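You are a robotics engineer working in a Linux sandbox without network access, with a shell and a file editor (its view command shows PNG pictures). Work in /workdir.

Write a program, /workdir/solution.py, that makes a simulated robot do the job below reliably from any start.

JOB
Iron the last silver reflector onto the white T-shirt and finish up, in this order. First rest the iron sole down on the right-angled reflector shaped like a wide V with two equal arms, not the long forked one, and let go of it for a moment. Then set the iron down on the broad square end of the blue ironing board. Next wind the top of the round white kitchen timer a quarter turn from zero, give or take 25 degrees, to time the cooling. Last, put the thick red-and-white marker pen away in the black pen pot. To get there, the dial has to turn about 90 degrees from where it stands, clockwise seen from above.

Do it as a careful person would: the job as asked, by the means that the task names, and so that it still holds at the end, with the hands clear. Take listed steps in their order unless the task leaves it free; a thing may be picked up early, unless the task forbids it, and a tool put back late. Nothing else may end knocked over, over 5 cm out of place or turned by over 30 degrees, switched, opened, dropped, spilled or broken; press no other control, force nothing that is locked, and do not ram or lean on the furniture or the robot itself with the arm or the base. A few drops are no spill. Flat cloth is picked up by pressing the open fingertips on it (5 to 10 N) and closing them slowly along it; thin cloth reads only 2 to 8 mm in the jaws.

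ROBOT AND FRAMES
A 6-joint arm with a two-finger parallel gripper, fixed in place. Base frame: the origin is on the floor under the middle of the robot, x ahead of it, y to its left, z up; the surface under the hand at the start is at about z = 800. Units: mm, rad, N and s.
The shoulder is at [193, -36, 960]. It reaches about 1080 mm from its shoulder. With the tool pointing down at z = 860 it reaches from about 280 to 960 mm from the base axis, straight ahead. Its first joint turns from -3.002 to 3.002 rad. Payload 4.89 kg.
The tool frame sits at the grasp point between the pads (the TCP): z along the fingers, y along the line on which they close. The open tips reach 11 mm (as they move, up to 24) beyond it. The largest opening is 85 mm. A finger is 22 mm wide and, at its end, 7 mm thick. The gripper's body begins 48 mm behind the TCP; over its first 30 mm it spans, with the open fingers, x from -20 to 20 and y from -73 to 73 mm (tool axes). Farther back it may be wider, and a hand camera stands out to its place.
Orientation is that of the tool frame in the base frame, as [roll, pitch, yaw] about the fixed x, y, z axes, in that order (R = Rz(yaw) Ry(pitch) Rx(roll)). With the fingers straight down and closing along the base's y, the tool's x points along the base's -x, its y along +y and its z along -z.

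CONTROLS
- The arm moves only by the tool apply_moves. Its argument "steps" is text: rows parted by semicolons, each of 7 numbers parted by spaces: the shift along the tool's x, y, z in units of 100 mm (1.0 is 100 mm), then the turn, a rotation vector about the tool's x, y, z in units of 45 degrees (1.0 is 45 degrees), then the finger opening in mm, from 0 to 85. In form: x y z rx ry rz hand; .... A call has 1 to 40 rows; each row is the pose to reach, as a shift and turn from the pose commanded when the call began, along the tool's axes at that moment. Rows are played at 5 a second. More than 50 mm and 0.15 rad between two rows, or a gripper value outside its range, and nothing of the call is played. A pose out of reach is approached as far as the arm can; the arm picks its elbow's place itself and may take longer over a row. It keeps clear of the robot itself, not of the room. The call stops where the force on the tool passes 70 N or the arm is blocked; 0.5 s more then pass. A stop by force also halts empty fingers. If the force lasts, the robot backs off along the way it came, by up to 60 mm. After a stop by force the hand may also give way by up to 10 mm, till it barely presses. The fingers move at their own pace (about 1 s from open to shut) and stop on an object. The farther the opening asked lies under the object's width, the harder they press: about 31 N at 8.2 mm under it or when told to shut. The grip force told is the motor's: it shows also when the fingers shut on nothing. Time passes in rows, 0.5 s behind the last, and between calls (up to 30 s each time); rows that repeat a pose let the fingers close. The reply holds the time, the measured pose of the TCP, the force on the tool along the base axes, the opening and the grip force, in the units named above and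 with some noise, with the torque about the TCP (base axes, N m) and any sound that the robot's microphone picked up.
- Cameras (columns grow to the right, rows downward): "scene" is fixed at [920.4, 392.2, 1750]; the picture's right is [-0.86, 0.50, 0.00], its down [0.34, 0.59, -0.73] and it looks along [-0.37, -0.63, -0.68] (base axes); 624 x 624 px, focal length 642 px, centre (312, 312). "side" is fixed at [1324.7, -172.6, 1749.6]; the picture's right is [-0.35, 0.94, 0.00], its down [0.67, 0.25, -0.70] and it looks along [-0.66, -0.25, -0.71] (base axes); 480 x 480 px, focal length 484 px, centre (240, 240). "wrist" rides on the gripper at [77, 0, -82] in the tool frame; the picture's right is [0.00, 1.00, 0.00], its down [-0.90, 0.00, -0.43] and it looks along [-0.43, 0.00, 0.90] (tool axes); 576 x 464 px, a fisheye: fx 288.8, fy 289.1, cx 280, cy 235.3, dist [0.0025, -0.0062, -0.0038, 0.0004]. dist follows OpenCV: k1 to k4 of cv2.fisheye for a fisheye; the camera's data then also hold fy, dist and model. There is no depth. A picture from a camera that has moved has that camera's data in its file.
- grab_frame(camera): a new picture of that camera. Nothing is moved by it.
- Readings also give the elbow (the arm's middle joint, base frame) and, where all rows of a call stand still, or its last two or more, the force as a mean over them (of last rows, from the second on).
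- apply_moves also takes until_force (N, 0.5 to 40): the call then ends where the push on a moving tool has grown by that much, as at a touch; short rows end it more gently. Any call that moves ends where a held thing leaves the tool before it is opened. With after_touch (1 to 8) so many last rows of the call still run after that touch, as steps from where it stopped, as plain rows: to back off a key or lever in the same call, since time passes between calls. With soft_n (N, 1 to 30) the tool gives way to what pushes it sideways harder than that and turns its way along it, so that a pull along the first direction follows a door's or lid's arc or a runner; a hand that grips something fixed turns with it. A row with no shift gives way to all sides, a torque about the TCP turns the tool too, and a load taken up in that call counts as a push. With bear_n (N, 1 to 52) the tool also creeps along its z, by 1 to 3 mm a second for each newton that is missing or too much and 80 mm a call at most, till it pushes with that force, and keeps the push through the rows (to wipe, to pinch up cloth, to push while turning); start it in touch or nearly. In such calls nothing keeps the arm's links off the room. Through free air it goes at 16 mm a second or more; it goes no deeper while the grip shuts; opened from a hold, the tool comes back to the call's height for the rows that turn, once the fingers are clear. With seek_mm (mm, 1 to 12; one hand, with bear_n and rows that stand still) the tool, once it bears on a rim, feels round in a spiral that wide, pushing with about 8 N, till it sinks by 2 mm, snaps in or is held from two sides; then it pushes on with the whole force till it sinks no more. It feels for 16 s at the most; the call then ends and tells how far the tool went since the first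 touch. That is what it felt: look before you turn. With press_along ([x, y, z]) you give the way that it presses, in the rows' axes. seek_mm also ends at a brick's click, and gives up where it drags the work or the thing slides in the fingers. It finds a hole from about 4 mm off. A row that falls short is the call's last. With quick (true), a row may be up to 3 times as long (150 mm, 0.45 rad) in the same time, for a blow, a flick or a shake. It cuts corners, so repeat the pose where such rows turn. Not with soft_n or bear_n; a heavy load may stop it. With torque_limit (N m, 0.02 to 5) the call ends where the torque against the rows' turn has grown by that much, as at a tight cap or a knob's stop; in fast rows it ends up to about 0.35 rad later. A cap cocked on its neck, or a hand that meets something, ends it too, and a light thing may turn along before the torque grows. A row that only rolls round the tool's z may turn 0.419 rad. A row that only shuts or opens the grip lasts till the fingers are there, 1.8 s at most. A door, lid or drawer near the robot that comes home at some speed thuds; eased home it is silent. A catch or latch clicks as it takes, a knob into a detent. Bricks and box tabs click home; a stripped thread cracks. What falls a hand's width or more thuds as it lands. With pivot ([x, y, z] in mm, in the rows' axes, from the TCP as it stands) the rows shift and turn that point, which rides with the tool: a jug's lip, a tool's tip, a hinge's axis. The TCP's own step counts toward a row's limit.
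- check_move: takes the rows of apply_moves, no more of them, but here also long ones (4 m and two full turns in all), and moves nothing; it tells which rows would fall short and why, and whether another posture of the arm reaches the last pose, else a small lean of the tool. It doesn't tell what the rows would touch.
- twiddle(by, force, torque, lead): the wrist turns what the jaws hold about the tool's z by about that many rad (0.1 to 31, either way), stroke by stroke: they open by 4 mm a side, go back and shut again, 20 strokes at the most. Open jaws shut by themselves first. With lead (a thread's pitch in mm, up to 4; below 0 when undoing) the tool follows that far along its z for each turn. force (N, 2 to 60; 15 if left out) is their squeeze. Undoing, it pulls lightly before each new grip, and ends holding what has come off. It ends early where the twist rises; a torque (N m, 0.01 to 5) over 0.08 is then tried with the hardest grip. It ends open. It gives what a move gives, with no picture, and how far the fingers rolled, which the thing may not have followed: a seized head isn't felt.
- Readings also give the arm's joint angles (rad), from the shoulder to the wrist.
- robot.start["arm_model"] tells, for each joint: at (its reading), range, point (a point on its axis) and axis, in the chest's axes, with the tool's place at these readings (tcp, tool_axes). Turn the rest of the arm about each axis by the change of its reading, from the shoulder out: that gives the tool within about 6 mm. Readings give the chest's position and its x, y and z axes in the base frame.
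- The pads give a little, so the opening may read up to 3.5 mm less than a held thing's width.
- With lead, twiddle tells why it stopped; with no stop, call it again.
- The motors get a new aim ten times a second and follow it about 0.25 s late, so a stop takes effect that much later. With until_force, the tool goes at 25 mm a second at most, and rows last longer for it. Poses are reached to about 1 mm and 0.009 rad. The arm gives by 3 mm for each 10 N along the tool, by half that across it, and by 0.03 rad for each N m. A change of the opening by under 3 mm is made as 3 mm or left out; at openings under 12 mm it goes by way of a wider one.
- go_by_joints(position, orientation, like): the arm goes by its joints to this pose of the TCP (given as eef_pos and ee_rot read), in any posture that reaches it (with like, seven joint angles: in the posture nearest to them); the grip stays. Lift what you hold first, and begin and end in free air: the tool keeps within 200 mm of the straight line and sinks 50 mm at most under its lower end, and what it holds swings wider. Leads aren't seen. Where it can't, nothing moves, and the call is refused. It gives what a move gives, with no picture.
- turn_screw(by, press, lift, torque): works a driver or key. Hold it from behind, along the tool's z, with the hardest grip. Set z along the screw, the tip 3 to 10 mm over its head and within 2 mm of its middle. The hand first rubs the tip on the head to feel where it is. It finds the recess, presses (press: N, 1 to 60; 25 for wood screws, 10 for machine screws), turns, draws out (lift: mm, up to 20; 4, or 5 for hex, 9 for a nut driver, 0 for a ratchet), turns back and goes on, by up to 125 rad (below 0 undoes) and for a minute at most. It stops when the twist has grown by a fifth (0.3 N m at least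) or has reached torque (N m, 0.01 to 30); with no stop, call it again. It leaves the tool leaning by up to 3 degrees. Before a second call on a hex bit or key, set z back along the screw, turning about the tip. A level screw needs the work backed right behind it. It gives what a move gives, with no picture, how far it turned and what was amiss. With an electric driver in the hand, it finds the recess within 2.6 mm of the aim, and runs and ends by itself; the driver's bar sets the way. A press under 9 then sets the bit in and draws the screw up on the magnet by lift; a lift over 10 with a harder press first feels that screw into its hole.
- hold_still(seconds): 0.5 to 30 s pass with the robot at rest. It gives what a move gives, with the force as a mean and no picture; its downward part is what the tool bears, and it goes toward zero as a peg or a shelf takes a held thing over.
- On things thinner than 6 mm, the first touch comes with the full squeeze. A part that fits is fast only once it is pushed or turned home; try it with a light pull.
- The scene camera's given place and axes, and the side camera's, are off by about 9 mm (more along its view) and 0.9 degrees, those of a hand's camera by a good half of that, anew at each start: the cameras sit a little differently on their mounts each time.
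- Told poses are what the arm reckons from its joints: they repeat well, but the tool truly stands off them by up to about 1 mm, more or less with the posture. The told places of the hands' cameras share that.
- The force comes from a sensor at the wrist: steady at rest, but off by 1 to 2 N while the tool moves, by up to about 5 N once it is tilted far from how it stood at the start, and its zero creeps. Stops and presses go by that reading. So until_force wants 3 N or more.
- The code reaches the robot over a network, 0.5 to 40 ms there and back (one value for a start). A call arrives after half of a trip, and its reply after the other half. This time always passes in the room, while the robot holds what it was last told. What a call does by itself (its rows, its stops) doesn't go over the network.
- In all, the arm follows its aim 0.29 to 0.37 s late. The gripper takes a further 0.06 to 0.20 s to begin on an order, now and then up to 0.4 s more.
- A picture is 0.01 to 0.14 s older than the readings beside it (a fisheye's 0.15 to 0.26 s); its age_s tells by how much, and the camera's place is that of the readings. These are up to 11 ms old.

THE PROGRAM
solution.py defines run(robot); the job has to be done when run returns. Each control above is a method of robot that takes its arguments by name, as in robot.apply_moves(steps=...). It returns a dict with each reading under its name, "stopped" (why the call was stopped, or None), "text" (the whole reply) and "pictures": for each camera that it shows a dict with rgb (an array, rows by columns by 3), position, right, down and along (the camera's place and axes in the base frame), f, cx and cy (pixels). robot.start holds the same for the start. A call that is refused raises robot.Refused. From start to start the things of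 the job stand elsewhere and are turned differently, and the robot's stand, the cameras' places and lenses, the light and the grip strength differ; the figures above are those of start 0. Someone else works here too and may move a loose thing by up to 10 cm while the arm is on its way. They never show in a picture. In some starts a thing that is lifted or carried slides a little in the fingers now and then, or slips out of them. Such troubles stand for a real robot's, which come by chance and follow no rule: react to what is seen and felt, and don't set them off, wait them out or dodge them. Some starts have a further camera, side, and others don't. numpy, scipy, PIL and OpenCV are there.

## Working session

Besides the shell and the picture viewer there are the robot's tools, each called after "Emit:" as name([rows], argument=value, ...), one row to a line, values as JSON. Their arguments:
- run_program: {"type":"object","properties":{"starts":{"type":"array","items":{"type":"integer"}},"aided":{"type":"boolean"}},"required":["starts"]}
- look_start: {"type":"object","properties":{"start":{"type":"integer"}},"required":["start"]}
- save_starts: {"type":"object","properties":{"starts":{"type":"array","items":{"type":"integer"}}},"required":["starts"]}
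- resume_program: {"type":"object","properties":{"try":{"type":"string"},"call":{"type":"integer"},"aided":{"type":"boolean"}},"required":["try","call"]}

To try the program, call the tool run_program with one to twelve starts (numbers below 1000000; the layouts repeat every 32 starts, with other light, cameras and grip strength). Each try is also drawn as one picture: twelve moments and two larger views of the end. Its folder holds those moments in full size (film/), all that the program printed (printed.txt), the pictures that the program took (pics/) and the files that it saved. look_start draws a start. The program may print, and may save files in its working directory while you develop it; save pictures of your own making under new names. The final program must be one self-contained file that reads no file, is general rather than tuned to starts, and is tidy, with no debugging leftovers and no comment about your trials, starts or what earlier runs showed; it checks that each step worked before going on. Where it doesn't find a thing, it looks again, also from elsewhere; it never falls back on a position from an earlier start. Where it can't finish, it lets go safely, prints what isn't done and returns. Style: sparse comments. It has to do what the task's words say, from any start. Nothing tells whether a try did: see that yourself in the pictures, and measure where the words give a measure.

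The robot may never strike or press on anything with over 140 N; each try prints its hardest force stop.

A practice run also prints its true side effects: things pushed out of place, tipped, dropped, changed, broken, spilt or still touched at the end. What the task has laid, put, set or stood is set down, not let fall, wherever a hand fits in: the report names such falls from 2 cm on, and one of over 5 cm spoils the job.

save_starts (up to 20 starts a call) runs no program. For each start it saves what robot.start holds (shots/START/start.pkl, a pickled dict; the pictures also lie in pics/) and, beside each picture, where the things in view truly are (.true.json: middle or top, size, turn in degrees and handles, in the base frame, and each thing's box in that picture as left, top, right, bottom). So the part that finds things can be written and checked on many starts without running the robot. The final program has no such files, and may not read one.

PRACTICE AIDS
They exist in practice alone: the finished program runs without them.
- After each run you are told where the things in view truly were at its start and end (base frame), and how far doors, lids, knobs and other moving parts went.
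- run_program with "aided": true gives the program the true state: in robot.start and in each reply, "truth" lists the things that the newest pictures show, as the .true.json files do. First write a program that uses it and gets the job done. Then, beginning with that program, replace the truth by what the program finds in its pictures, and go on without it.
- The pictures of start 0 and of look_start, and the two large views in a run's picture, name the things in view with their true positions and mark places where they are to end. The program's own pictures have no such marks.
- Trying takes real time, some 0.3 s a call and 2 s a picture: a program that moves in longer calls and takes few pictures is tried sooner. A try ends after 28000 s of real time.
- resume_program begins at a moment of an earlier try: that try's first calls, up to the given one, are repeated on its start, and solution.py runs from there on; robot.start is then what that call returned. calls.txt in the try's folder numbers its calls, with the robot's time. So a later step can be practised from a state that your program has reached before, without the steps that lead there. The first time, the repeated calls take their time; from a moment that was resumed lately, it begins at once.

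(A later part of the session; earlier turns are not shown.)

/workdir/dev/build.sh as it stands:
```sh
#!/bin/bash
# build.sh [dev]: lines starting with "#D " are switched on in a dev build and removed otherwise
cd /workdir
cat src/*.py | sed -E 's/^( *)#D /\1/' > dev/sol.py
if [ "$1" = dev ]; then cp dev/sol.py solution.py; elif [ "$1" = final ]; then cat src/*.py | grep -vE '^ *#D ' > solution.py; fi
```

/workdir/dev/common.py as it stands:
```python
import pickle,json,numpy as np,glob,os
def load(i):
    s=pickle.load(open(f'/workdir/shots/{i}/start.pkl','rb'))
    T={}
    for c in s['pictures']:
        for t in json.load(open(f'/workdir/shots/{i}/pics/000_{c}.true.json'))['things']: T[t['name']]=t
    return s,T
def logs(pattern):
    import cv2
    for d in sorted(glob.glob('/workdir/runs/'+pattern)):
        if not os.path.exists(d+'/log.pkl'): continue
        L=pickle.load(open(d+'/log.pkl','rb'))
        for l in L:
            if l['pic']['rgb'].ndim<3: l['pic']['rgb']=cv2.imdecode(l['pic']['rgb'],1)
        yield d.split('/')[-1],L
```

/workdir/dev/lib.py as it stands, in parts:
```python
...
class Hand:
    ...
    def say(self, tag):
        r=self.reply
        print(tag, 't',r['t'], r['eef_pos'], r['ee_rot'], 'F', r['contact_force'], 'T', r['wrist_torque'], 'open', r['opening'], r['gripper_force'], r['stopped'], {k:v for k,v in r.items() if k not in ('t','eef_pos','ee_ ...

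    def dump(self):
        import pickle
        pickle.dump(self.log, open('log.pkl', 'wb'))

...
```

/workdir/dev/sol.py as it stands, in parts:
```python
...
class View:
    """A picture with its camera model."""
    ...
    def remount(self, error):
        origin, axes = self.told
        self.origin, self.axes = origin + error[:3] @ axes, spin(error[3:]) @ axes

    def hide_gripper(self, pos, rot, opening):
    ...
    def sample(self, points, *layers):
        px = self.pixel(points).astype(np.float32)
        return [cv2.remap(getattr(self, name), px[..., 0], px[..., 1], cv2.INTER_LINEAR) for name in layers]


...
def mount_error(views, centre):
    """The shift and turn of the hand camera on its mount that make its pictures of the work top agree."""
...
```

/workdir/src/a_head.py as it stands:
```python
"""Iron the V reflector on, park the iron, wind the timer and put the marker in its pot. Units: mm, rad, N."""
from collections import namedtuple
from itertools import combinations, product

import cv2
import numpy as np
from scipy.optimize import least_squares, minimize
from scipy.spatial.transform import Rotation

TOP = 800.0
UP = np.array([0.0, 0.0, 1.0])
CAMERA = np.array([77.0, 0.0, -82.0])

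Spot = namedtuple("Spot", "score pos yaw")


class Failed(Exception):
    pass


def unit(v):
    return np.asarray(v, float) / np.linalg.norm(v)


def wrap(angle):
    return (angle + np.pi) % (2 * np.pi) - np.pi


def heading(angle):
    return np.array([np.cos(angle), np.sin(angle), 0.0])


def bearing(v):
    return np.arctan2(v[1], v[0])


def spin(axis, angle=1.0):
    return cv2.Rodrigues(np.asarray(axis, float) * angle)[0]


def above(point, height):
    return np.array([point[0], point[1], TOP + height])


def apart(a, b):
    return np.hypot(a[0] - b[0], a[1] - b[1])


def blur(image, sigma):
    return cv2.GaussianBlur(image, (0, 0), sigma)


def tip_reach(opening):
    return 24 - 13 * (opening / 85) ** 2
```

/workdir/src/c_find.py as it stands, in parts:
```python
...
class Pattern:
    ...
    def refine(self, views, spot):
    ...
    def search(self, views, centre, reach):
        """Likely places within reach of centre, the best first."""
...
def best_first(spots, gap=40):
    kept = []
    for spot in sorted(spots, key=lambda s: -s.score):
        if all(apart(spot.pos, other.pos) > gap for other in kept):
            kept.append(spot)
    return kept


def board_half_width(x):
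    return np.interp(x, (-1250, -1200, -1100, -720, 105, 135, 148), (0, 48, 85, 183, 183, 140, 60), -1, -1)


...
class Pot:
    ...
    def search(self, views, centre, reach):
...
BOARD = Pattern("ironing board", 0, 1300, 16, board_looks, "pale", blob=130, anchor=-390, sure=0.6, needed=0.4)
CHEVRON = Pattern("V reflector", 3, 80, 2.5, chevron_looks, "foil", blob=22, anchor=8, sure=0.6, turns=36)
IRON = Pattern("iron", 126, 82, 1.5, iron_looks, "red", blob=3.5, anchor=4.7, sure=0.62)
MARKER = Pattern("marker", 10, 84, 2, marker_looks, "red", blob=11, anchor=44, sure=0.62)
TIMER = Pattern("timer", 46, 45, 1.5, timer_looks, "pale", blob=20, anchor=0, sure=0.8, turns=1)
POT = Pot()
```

View /workdir/pics/sv.png

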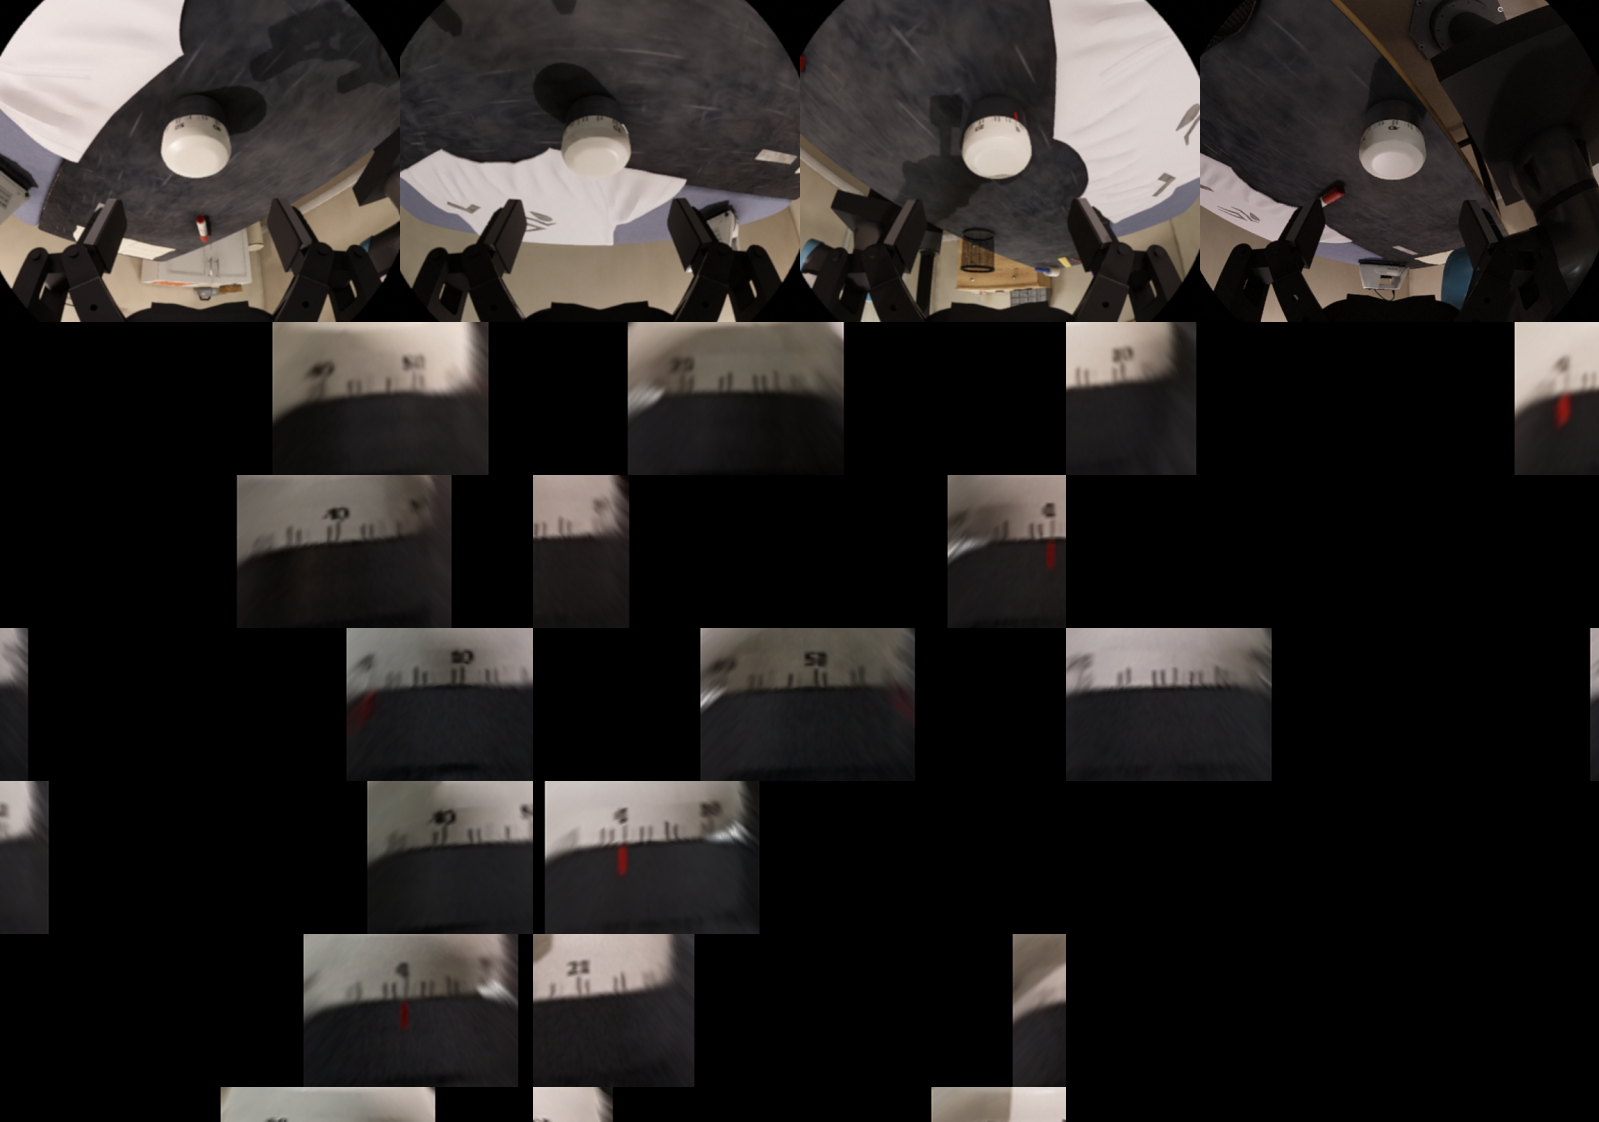

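```bash
cd /workdir && cat > src/d_arm.py <<'E'

# ---------------------------------------------------------------- moving

def hand_down(yaw, pitch=0.0, roll=0.0):
    """Tool axes with the camera side toward yaw; pitch swings the fingers toward that side."""
    x, y = heading(yaw), heading(yaw - np.pi / 2)
    return spin(x, roll) @ spin(y, pitch) @ np.column_stack([x, y, -UP])


def paced(path, step, turn):
    """Poses along path(0..1), eased at both ends, at most step and turn apart."""
    count = 1
    while True:
        t = np.linspace(0, 1, count + 1)
        poses = [path(s) for s in (t + t * t * (3 - 2 * t)) / 2]
        excess = max(max(np.linalg.norm(b[0] - a[0]) / step, np.linalg.norm(b[1] - a[1]) / 2 ** 0.5 / turn)
                     for a, b in zip(poses, poses[1:]))
        if excess <= 1:
            return poses[1:]
        count = int(count * excess) + 1


def straight(start, end, step=40, turn=0.12):
    twist = Rotation.from_matrix(end[1] @ start[1].T).as_rotvec()
    return paced(lambda s: (start[0] + s * (end[0] - start[0]), spin(twist, s) @ start[1]), step, turn)


class Arm:
    """Kinematics of the arm with its elbow up."""

    def __init__(self, start):
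        model = start["arm_model"]
        point, axis = np.array(model["point"]), np.array(model["axis"])
        self.root = start["chest position"] + point[0]
        self.upper = np.linalg.norm(np.cross(point[3] - point[1], axis[1]))
        self.fore = np.linalg.norm(np.cross(point[4] - point[3], axis[1]))
        self.offset = (point[6] - point[0]) @ axis[1]
        self.wrist = (point[5] - point[6]) @ axis[5]
        self.tool = (model["tcp"] - point[5]) @ axis[6]
        self.low, self.high = (np.delete(model["range"], 2, axis=0) + (0.04, -0.04)).T
        self.low[2], self.high[2] = 0.2, 2.7

    def joints(self, pos, rot):
        c = pos - self.tool * rot[:, 2] - self.root
        radius = np.hypot(c[0], c[1])
        if radius < self.offset + 30:
            return None
        q1 = bearing(c) - np.arcsin(self.offset / radius)
        ahead, left = heading(q1), heading(q1 + np.pi / 2)
        q5 = np.arccos(np.clip(rot[:, 2] @ left, -1, 1))
        if np.sin(q5) < 0.3:
            return None
        w = (UP * (rot[:, 2] @ ahead) - ahead * rot[2, 2]) / np.sin(q5)
        c -= self.wrist * w
        cosine = ((c @ ahead) ** 2 + c[2] ** 2 - self.upper ** 2 - self.fore ** 2) / (2 * self.upper * self.fore)
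        q3 = np.arccos(np.clip(cosine, -1, 1))
        q2 = np.arctan2(c @ ahead, c[2]) - np.arctan2(self.fore * np.sin(q3), self.upper + self.fore * cosine)
        q = np.array([q1, q2, q3, q2 + q3 + np.arctan2(w[2], w @ ahead), q5, np.arctan2(w @ rot[:, 1], -w @ rot[:, 0])])
        return q if np.all((q > self.low) & (q < self.high)) else None

    def reaches(self, *poses):
        """Whether the arm can follow these poses without having to unwind its wrist."""
        last = None
        for pose in poses:
            q = self.joints(*pose)
            if q is None or (last is not None and np.abs(q - last).max() > 2):
                return False
            last = q
        return True

    def chain(self, q):
        ahead, left = heading(q[0]), heading(q[0] + np.pi / 2)
        tilts = np.cumsum([q[1], q[2], np.pi / 2 - q[3], np.pi / 2])[:, None]
        upper, fore, w, down = ahead * np.sin(tilts) + UP * np.cos(tilts)
        z, side = left * np.cos(q[4]) + down * np.sin(q[4]), left * np.sin(q[4]) - down * np.cos(q[4])
        c, s = np.cos(q[5]), np.sin(q[5])
        links = [self.upper * upper, self.fore * fore, self.offset * left, self.wrist * w, self.tool * z]
        return self.root + np.cumsum(links, axis=0), np.column_stack([side * s - w * c, side * c + w * s, z])

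    def pose(self, q):
        points, rot = self.chain(q)
        return points[-1], rot

    def clearance(self, q, opening, obstacles):
        """The least gap from hand and wrist to upright cylinders (place, radius, height) on the work top."""
        points, rot = self.chain(q)
        half = opening / 2
        finger = np.array([(0, half + 4, 5, 13), (0, half + 10, -25, 15), (0, 0.6 * half + 30, -55, 22)])
        body = [(0, 0, -95, 42), (0, 0, -160, 45), (77, 0, -95, 30)]
        balls = np.vstack([finger, finger * (1, -1, 1, 1), body])
        centres = np.vstack([points[-1] + balls[:, :3] @ rot.T, points[:-1]])
        radii = np.append(balls[:, 3], [62] * 4)
        gaps = [(centres[:, 2] - TOP - radii)[6:]]
        for place, radius, height in obstacles:
            beside, over = apart(centres.T, place) - radius, centres[:, 2] - TOP - height
            gaps.append(np.hypot(np.maximum(beside, 0), np.maximum(over, 0)) - radii)
        return np.concatenate(gaps).min()

    def raised(self, pos, rot, height):
        """The pose lifted to this height, drawn in as far as the reach asks."""
        outward = heading(bearing(pos - self.root))
        for pull in (0, 20, -20, 40, -40, 70, 100, 140, 190):
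            lifted = above(pos, max(height, pos[2] - TOP)) - pull * outward
            if self.reaches((lifted, rot)):
                return lifted, rot
        raise Failed("no room to lift the hand")


class Hand:
    def __init__(self, robot):
        self.robot, self.arm = robot, Arm(robot.start)
        self.width = 85
        self.mount = np.zeros(6)
        self.note(robot.start)

    def note(self, reply):
        self.pos = np.array(reply["eef_pos"], float)
        self.rot = Rotation.from_euler("xyz", reply["ee_rot"]).as_matrix()
        self.q = np.delete(reply["joint angles"], 2)
        self.force = np.array(reply.get("mean force", reply["contact_force"]), float)
        self.opening, self.squeeze = reply["opening"], reply["gripper_force"]
        #D self.reply = reply

    def play(self, poses, **options):
        """Runs through the poses; False if the move was stopped."""
        for first in range(0, len(poses), 40):
            rows = [(*(pos - self.pos) @ self.rot / 100,
                     *Rotation.from_matrix(self.rot.T @ rot).as_rotvec() / (np.pi / 4), self.width)
                    for pos, rot in poses[first:first + 40]]
            reply = self.robot.apply_moves(steps="; ".join(" ".join(f"{x:.5f}" for x in row) for row in rows), **options)
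            self.note(reply)
            if reply["stopped"]:
                #D self.say('STOP')
                return False
        return True

    def move(self, poses, rest=0):
        if not self.play(poses + poses[-1:] * rest) or np.linalg.norm(self.pos - poses[-1][0]) > 12:
            #D self.say('SHORT of %s' % poses[-1][0].round())
            raise Failed("a move was cut short")

    def line(self, pos, rot=None, step=40, turn=0.12, rest=0):
        self.move(straight((self.pos, self.rot), (pos, self.rot if rot is None else rot), step, turn), rest)

    def feel(self, pos, force, step=3):
        """Moves toward pos until it touches something; True if it did."""
        count = int(np.linalg.norm(pos - self.pos) / step) + 2
        return not self.play([(p, self.rot) for p in np.linspace(self.pos, pos, count)[1:]], until_force=force)

    def jaws(self, width):
        self.width = width
        self.play([(self.pos, self.rot)] * 3)

    def travel(self, pos, rot, obstacles, lowest=150):
        """Up, across by the joints and down again, high enough to pass over everything."""
        for height in range(lowest, lowest + 250, 40):
            start, end = self.arm.raised(self.pos, self.rot, height), self.arm.raised(pos, rot, height)
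            a, b = self.arm.joints(*start), self.arm.joints(*end)
            if all(self.arm.clearance(q, self.width, obstacles) > lowest - 130
                   and self.arm.pose(q)[0][2] > TOP + lowest - 20 for q in np.linspace(a, b, 16)):
                break
        across = paced(lambda s: self.arm.pose(a + s * (b - a)), 42, 0.125)
        self.move(straight((self.pos, self.rot), start) + across + straight(end, (pos, rot), 25), rest=2)

    def view(self):
        view = View(self.robot.grab_frame(camera="wrist")["pictures"]["wrist"])
        view.remount(self.mount)
        view.hide_gripper(self.pos, self.rot, self.opening)
        return view
    #D def say(self, tag):
    #D     r = self.reply
    #D     print(tag, 't', r['t'], self.pos.round(1), 'F', self.force, 'T', r['wrist_torque'], 'open', self.opening, self.squeeze, r.get('stopped') or '')

E
cat > src/e_job.py <<'E'

# ---------------------------------------------------------------- the job

BULK = {IRON: (125, 195), TIMER: (33, 62), POT: (42, 100)}
WINDING = np.radians(97)
MARKER_LENGTH = 135


class Job:
    def __init__(self, robot):
        self.robot = robot
        self.hand = Hand(robot)
        self.arm = self.hand.arm
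        self.board = None
        self.views = []
        self.known = {}
        self.wound = 0.0

    def obstacles(self, but=None):
        return [(self.known[thing].pos, *bulk) for thing, bulk in BULK.items() if thing in self.known and thing is not but]

    def travel(self, pos, rot, lowest=150):
        self.hand.travel(pos, rot, self.obstacles(), lowest)

    def on_board(self, x, y):
        return self.board.pos + spin(UP, self.board.yaw) @ (x, y, 0)

    # ---- looking

    def look_at(self, target, distance, twist=None, lowest=150):
        """A picture of target from as nearly overhead as the arm allows."""
        inward = bearing(self.arm.root - target)
        options = []
        for turn, pitch, roll in product(np.radians(range(0, 360, 30)) if twist is None else [twist],
                                         np.linspace(-0.45, 0.9, 10), (-0.4, -0.2, 0, 0.2, 0.4)):
            rot = hand_down(inward + turn, pitch, roll)
            sight = rot @ unit((-0.3, 0, 0.95))
            pos = target - distance * sight - rot @ CAMERA
            q = self.arm.joints(pos, rot)
            if q is not None and q[2] < 2.55 and pos[2] > TOP + lowest:
                cost = 3 * np.arccos(-sight[2]) ** 2 + 0.3 * roll ** 2 + 0.1 * np.abs(q - self.hand.q).max()
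                options.append((cost, q, pos, rot))
        for _, q, pos, rot in by_cost(options):
            if self.arm.clearance(q, self.hand.width, self.obstacles()) > 20:
                self.travel(pos, rot, lowest)
                return self.hand.view()
        if distance > 600:
            raise Failed("no place to look from")
        return self.look_at(target, distance + 50, None, lowest)

    def room_views(self):
        cameras = [camera for camera in self.robot.start["pictures"] if camera != "wrist"]
        return [View(self.robot.grab_frame(camera=camera)["pictures"][camera]) for camera in cameras]

    def find_board(self):
        ahead = self.arm.root + (450, 0, 0)
        views = self.room_views()
        for angle in (-1.2, -0.6, 0, 0.6, 1.2):
            self.board = best(BOARD.search(views, ahead, 1000))
            if self.board.score > BOARD.sure:
                return
            views.append(self.look_at(above(self.arm.root + 650 * heading(angle), 0), 480, lowest=260))
        raise Failed("the ironing board was not found")

    def survey(self, twist=0.7):
        """Pictures of the table and the board from all along them."""
        near = np.sign((self.arm.root - self.board.pos) @ heading(self.board.yaw + np.pi / 2))
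        places = ((-30, 380), (-200, 120), (-450, 380), (-750, 330), (-800, 60))
        return [self.look_at(self.on_board(x, near * y), 420, twist * (-1) ** (k + 1), lowest=240)
                for k, (x, y) in enumerate(places)]

    def look_round(self):
        self.find_board()
        #D dbg('board0', self.board)
        self.views = self.survey()
        self.hand.mount = mount_error(self.views, (self.on_board(-400, 0) * 2 + self.arm.root) / 3)
        for view in self.views:
            view.remount(self.hand.mount)
        self.board = best(BOARD.search(self.views, self.on_board(-400, 0), 300) + [BOARD.refine(self.views, self.board)])
        #D dbg('board', self.board)
        for thing in BULK:
            hint = best(self.hints(thing))
            #D dbg('hint', hint, thing)
            if hint.score > 0.8 * thing.sure:
                self.known[thing] = hint

    def hints(self, thing):
        middle = self.on_board(-450, 0)
        groups = [self.views] + ([] if thing is POT else [[view] for view in self.views])
        spots = [spot for group in groups for spot in thing.search(group, middle, 800)]
        return [spot for spot in best_first(spots, 80) if 200 < apart(spot.pos, self.arm.root) < 1150]

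    def inspect(self, thing, place, lowest):
        for _ in range(3):
            view = self.look_at(above(place, thing.height), 270, lowest=lowest)
            spot = best(thing.search([view], place, 170))
            #D dbg('inspect', spot, thing)
            if spot.score < 0.8 * thing.sure or apart(spot.pos, place) < 45:
                break
            place = spot.pos
        return spot

    def places_to_try(self, thing):
        if thing in self.known:
            yield self.known[thing].pos
        yield from (hint.pos for hint in self.hints(thing)[:2])
        for twist in (-0.7, 1.5):
            self.views = self.survey(twist) + self.room_views()
            yield from (hint.pos for hint in self.hints(thing)[:4])

    def locate(self, thing, lowest=150):
        """Where a close look finds the thing now."""
        for place in self.places_to_try(thing):
            spot = self.inspect(thing, place, lowest)
            if spot.score > thing.sure:
                self.known[thing] = spot
                return spot
        raise Lost(f"the {thing.name} was not found")

    def confirm(self, thing, within):
        """A last look from where the hand is, just before it closes in."""
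        view, last = self.hand.view(), self.known[thing]
        spot = best(thing.search([view], last.pos, 130))
        #D dbg('confirm', spot, thing)
        if spot.score < 0.8 * thing.sure or apart(spot.pos, last.pos) > within:
            raise Failed(f"the {thing.name} is no longer where it was")
        self.known[thing] = spot
        return spot

    # ---- the iron

    def plan_carry(self, iron, goal, leeway):
        """The least slanted grasp of the handle, and the way from there to goal that keeps the cord behind."""
        handle = above(iron.pos - 22 * heading(iron.yaw), 113)
        inward = heading(bearing(self.arm.root - goal))
        lifted = handle + 40 * UP + 15 * heading(bearing(self.arm.root - handle))
        askew = wrap(iron.yaw - bearing(inward))
        options = []
        for back, pitch, roll in product((0, 1), range(-15, 41, 5), range(-27, 28, 3)):
            rot = hand_down(iron.yaw + back * np.pi, *np.radians([pitch, roll]))
            if (back or pitch <= 25) and self.arm.reaches((handle - 70 * rot[:, 2], rot), (handle, rot), (lifted, rot)):
                slant = abs(roll) / 6 + (roll / 12) ** 2 + (pitch / (22 if back and pitch > 0 else 14)) ** 2
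                for end, shift in product(np.radians(range(-180, 181, 10)), np.linspace(0, leeway, 4)):
                    cost = slant + 2.5 * np.sin(end) ** 2 + 0.8 * abs(end) + 0.3 * abs(end - askew) + (shift / 16) ** 2
                    options.append((cost, rot, end - askew, shift))
                    #D options[-1] = (Cost(cost, (back, pitch, roll, round(np.degrees(end)), round(np.degrees(end - askew)), shift)),) + options[-1][1:]
        for _, rot, turn, shift in by_cost(options):
            over = above(goal + shift * inward - 17 * heading(iron.yaw + turn), 153)
            end = spin(UP, turn) @ rot
            if self.arm.reaches((over, end), (over - 50 * UP, end), (over - 40 * UP - 70 * end[:, 2], end)):
                way = paced(lambda s: (lifted + s * (over - lifted), spin(UP, s * turn) @ rot), 28, 0.09)
                if self.arm.reaches((handle, rot), *way):
                    #D print('carry', round(_, 1), _.what)
                    return handle, rot, [(lifted, rot)] + way
        raise Failed("the arm cannot take the iron there")

    def carry_iron(self, goal, leeway):
        hand = self.hand
        iron = self.known[IRON]
        handle, rot, _ = self.plan_carry(iron, goal, leeway)
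        self.travel(handle - 70 * rot[:, 2], rot)
        handle, rot, way = self.plan_carry(iron, goal, leeway)
        nudge = self.confirm(IRON, 8).pos - iron.pos
        hand.jaws(65)
        if hand.feel(handle + nudge, 25, step=5):
            raise Failed("something is in the way of the iron's handle")
        empty = hand.force[2]
        #D hand.say('at handle')
        hand.jaws(0)
        #D hand.say('gripped')
        if not 26 < hand.opening < 42:
            raise Failed("the fingers missed the iron's handle")
        hand.line(*way[0], step=8, rest=2)
        #D hand.say('lifted'); dbg_truth(self, 'iron')
        hand.move(way[1:], rest=2)
        #D hand.say('over'); dbg_truth(self, 'iron')
        if hand.opening < 20:
            raise Failed("the iron slipped out")
        self.set_down()
        #D hand.say('down'); dbg_truth(self, 'iron')
        self.let_go()

    def set_down(self):
        hand = self.hand
        hand.feel(above(hand.pos, 100), 7)
        hand.line(hand.pos - 2 * UP)

    def let_go(self):
        hand = self.hand
        hand.jaws(65)
        hand.line(hand.pos - 70 * hand.rot[:, 2], step=15)
        hand.width = 85

    def move_iron(self, goal, leeway):
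        self.carry_iron(goal, leeway)
        self.known[IRON] = Spot(0, goal, 0)
        self.robot.hold_still(seconds=1.5)
        if apart(self.locate(IRON).pos, goal) > leeway + 20:
            raise Failed("the iron does not stand where it should")

    def press_reflector(self):
        reflector = self.locate(CHEVRON)
        self.locate(IRON)
        self.move_iron(reflector.pos, 6)

    def park_iron(self):
        self.move_iron(self.on_board(8, 0), 30)

    # ---- the timer

    def pointer_bearing(self, first):
        """Which way the red mark on the timer's base faces, looking from the side first onward."""
        centre = self.known[TIMER].pos
        for side in first + np.radians([0, -70, -140, 150, 75]):
            for out, height, pitch in ((35, 132, -0.45), (35, 120, -0.2), (35, 110, 0)):
                pos, rot = above(centre + out * heading(side), height), hand_down(side, pitch)
                q = self.arm.joints(pos, rot)
                if q is not None and q[2] < 2.62 and self.arm.clearance(q, 85, self.obstacles()) > 15:
                    break
            else:
                continue
            self.travel(pos, rot)
            view = self.hand.view()
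            seen = TIMER.refine([view], self.known[TIMER]).pos
            middle = seen - heading(side) * ((seen - centre) @ heading(side))
            angles = side + np.radians(np.arange(-60, 61))
            wall = [[above(middle + 31 * heading(angle), z) for angle in angles] for z in range(22, 33)]
            red = view.sample(np.array(wall), "red")[0].mean(axis=0)
            #D print('pointer', round(np.degrees(side)), red.max().round(2), red.argmax() - 60); dbg('side', Spot(0, middle, 0), TIMER)
            if red.max() > 0.08 and max(red[0], red[-1]) < red.max() / 2:
                return np.average(angles, weights=red * (red > red.max() / 2))
        return None

    def turn_dial(self, angle):
        hand = self.hand
        centre = self.known[TIMER].pos
        options = []
        for yaw in np.radians(range(0, 360, 10)):
            sweep = [(above(centre, 55), hand_down(yaw + turn)) for turn in np.linspace(0, max(angle, 1.5), 7)]
            if self.arm.reaches(*sweep):
                joints = [self.arm.joints(*pose) for pose in sweep]
                gap = min(self.arm.clearance(q, 85, self.obstacles(but=TIMER)) for q in joints)
                options.append((max(30 - gap, 0) + abs(joints[3][5] - hand.q[5]), yaw))
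        if not options:
            raise Failed("the arm cannot reach the timer")
        yaw = by_cost(options)[0][1]
        self.travel(above(centre, 130), hand_down(yaw))
        grip = above(self.confirm(TIMER, 8).pos / 2 + centre / 2, 59)
        if hand.feel(grip, 6, step=5):
            raise Failed("something is in the way of the timer")
        # A first squeeze across the later one centres the timer under the hand.
        hand.jaws(55)
        #D hand.say('centred')
        hand.jaws(82)
        start = yaw + max(angle, 1.5)
        hand.line(grip, hand_down(start))
        hand.jaws(45)
        #D hand.say('gripped'); dbg_truth(self, 'dial', 'kitchen timer')
        if not 54 < hand.opening < 68:
            raise Failed("the fingers missed the timer")
        # Bearing down keeps the loose base from turning along.
        push, rest = min(0.65 * hand.squeeze, 20), hand.force[2]
        for _ in range(3):
            depth = min(0.3 * (push - hand.force[2] + rest), hand.pos[2] - TOP - 53)
            if depth > 0.3:
                hand.line(hand.pos - depth * UP, step=2, rest=2)
                #D hand.say('pressed')
        hand.line(hand.pos, hand_down(start - angle), turn=0.08)
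        #D hand.say('turned'); dbg_truth(self, 'dial', 'kitchen timer')
        hand.line(hand.pos + 0.3 * max(hand.force[2] - rest, 0) * UP)
        hand.jaws(85)
        hand.line(above(grip, 150), step=20)
        self.known[TIMER] = Spot(0, above(grip, TIMER.height), 0)

    def wind_timer(self):
        centre = self.locate(TIMER).pos
        before = self.pointer_bearing(bearing(self.hand.rot[:, 0]))
        for _ in range(3):
            angle = WINDING - self.wound
            self.turn_dial(angle)
            self.wound += angle
            after = None if before is None else self.pointer_bearing(before)
            if after is not None:
                self.wound -= wrap(before - after)
            #D print('wound', np.degrees(self.wound).round(1), before, after)
            before = after
            if self.wound > WINDING - np.radians(13):
                return
        raise Failed("the timer's base turns along")

    # ---- the marker

    def plan_marker(self, marker):
        """A slanted grasp near one end, from which a swing of the hand stands the marker up."""
        options = []
        for yaw, pitch in product(marker.yaw + np.array([0, np.pi]), np.radians([45, 38, 52, 30, 22])):
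            pos = above(marker.pos - (46 + 23 * np.sin(pitch) - 11 * np.cos(pitch)) * heading(yaw),
                        23.3 * np.cos(pitch) + 11 * np.sin(pitch))
            rot = hand_down(yaw, pitch)
            if self.arm.reaches(*[(pos + lift * UP, rot) for lift in (-10, 60, 130)]):
                q = self.arm.joints(pos, rot)
                gap = self.arm.clearance(q, 45, self.obstacles())
                options.append((max(25 - gap, 0) + 20 * max(q[2] - 2.4, 0) + 10 * abs(pitch - np.pi / 4)
                                + 0.3 * abs(q[5] - self.hand.q[5]), pos, yaw, pitch))
        if not options:
            raise Failed("the arm cannot reach the marker")
        #D print('marker plan', np.round([by_cost(options)[0][k] for k in (0, 2, 3)], 2))
        return by_cost(options)[0][1:]

    def pick_marker(self):
        """Returns the pitch of the grasp and the marker's far end in the tool frame."""
        hand = self.hand
        marker = self.locate(MARKER)
        pos, yaw, pitch = self.plan_marker(marker)
        self.travel(pos + 60 * UP, hand_down(yaw, pitch))
        nudge = self.confirm(MARKER, 8).pos - marker.pos
        hand.width = 40
        hand.line(pos + nudge + 28 * UP, step=15, rest=2)
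        if not hand.feel(pos + nudge - 8 * UP, 4, step=2) or hand.pos[2] > pos[2] + 5:
            raise Failed("the fingers did not get down beside the marker")
        hand.line(hand.pos + 4 * UP)
        hand.jaws(0)
        #D hand.say('gripped')
        if not 13 < hand.opening < 26:
            raise Failed("the fingers missed the marker")
        tip = (marker.pos + nudge + MARKER_LENGTH / 2 * heading(yaw) - hand.pos) @ hand.rot
        hand.line(hand.pos + 100 * UP, step=15)
        #D hand.say('lifted'); dbg_truth(self, 'laundry marker')
        return pitch, tip

    def plan_pot(self, pot, pitch, tip):
        options = []
        for yaw in np.radians(range(0, 360, 15)):
            rot = hand_down(yaw, pitch - np.pi / 2)
            poses = [(above(pot.pos, height) - rot @ tip, rot) for height in (-10, 60, 140)]
            if self.arm.reaches(*poses):
                q = self.arm.joints(*poses[0])
                gap = self.arm.clearance(q, 45, self.obstacles(but=POT))
                options.append((max(40 - gap, 0) + 20 * max(q[2] - 2.3, 0) + np.abs(q - self.hand.q).max(), rot))
        if not options:
            raise Failed("the arm cannot reach the pen pot")
        return by_cost(options)[0][1]

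    def stow_marker(self):
        hand = self.hand
        pot = self.locate(POT)
        pitch, tip = self.pick_marker()
        rot = self.plan_pot(pot, pitch, tip)
        self.travel(above(pot.pos, 130) - rot @ tip, rot, lowest=250)
        #D hand.say('over pot'); dbg('confirm', best(POT.search([hand.view()], pot.pos, 130)), POT); dbg_truth(self, 'laundry marker')
        if hand.opening < 10:
            raise Failed("the marker slipped out")
        hand.feel(above(pot.pos, 30) - rot @ tip, 4, step=5)
        hand.feel(above(pot.pos, -10) - rot @ tip, 3, step=1.5)
        #D hand.say('in pot'); dbg_truth(self, 'laundry marker')
        hand.jaws(45)
        hand.line(hand.pos - 50 * rot[:, 2] + 40 * UP, step=10)
        hand.width = 85
        self.locate(POT, lowest=200)


def run(robot):
    job = Job(robot)
    #D dbg_init(job)
    steps = [("look round", job.look_round),
             ("rest the iron on the V reflector", job.press_reflector),
             ("set the iron down on the square end of the board", job.park_iron),
             ("wind the timer", job.wind_timer),
             ("put the marker in the pen pot", job.stow_marker)]
    for done, (_, step) in enumerate(steps):
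        try:
            step()
        except Failed as trouble:
            print(f"Stopped: {trouble}. Not done:", "; ".join(name for name, _ in steps[done:]))
            break
    #D dbg_end(job)
E
cat > src/z_debug.py <<'E'
#D import pickle
#D NAMES = {IRON: 'iron', TIMER: 'dial', POT: 'pen pot', MARKER: 'laundry marker', CHEVRON: 'chevron reflector', None: 'ironing board square end'}
#D TRUTH, LOG = {}, []
#D np.set_printoptions(suppress=True, precision=2)
#D class Cost(float):
#D     def __new__(c, v, what):
#D         o = float.__new__(c, v); o.what = what; return o
#D class Tap:
#D     def __init__(self, robot, job): self.r, self.job = robot, job
#D     def __getattr__(self, k): return getattr(self.r, k)
#D     def grab_frame(self, camera):
#D         r = self.r.grab_frame(camera=camera); h = self.job.hand
#D         TRUTH.update({t['name']: t for t in r.get('truth') or []})
#D         pic = dict(r['pictures'][camera]); pic['rgb'] = cv2.imencode('.jpg', pic['rgb'], [1, 97])[1]
#D         LOG.append(dict(tag='survey', cam=camera, pic=pic, pos=h.pos, rot=h.rot, opening=h.opening, T=dict(TRUTH), mount=h.mount, t=h.reply['t']))
#D         return r
#D def dbg_init(job):
#D     TRUTH.update({t['name']: t for t in job.robot.start.get('truth') or []})
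#D     job.robot = job.hand.robot = Tap(job.robot, job)
#D def dbg(tag, spot, thing=None):
#D     t = TRUTH.get(NAMES[thing]); err = ''
#D     if tag in ('inspect', 'confirm', 'side'): LOG[-1]['tag'] = tag + ' ' + NAMES[thing]; LOG[-1]['spot'] = tuple(spot)
#D     if t: err = 'err %s %.0f' % ((spot.pos - t.get('centre', t.get('top')))[:2].round(1), np.degrees(wrap(spot.yaw - np.radians(t.get('yaw', 0)))) * (thing in (IRON, MARKER, None)))
#D     print('#%d' % len(LOG), tag, NAMES[thing], '%.2f' % spot.score, spot.pos[:2].round(), '%.0f' % np.degrees(spot.yaw), err)
#D def dbg_truth(job, *names):
#D     if not TRUTH: return
#D     job.robot.grab_frame(camera='wrist'); LOG[-1]['tag'] = 'held ' + names[0]
#D     for n in names: print('      true', n, *[TRUTH[n][k] for k in ('centre', 'yaw', 'tilt', 'foot_top_z', 'now') if k in TRUTH.get(n, {})])
#D def dbg_end(job):
#D     pickle.dump(LOG, open('log.pkl', 'wb'))
E
python3 - <<'E'
p='/workdir/src/a_head.py'; s=open(p).read()
s=s.replace('''class Failed(Exception):
    pass
''','''class Failed(Exception):
    """A step went wrong and may be tried again."""


class Lost(Failed):
    """A thing was not found anywhere."""
''')
s=s.replace('''def tip_reach''','''def by_cost(options):
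    return sorted(options, key=lambda option: option[0])


def tip_reach''')
open(p,'w').write(s)
p='/workdir/src/c_find.py'; s=open(p).read()
s=s.replace('''def board_half_width''','''def best(spots):
    return max(spots, key=lambda spot: spot.score, default=Spot(0.0, np.zeros(3), 0.0))


def board_half_width''')
s=s.replace("anchor=8, sure=0.6,","anchor=8, sure=0.74,").replace("anchor=44, sure=0.62","anchor=44, sure=0.72").replace("anchor=4.7, sure=0.62","anchor=4.7, sure=0.58")
open(p,'w').write(s)
E
dev/build.sh dev; python3 - <<'E'
import sys; sys.path.insert(0,'/workdir/dev')
from common import *; from sol import *
s,T=load(3); a=Arm(s); q=np.delete(s['joint angles'],2); print(a.pose(q),s['eef_pos'],s['ee_rot'],a.low,a.high)
import time; t=time.time(); e=0;n=0
for k in range(2000):
    q=np.random.uniform([-2,-.5,.3,0,.5,-3],[2,1,2.6,3,2.6,3]); p=a.pose(q); q2=a.joints(*p)
    if q2 is not None: p2=a.pose(q2); e=max(e,np.abs(p2[0]-p[0]).max(),np.abs(p2[1]-p[1]).max(),abs(np.linalg.det(p[1])-1)); n+=1
print(e,n,time.time()-t)
E
```

```text
(array([ 575.66, -194.46, 1126.49]), array([[-1., -0., -0.],
       [ 0.,  1., -0.],
       [ 0., -0., -1.]])) [575.7, -194.2, 1126.6] [-3.142, 0.0, -3.141] [-2.93 -1.62  0.2  -1.11 -2.93 -3.01] [2.93 1.91 2.7  4.72 2.93 3.01]
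4.547473508864641e-13 1887 0.2836306095123291
```

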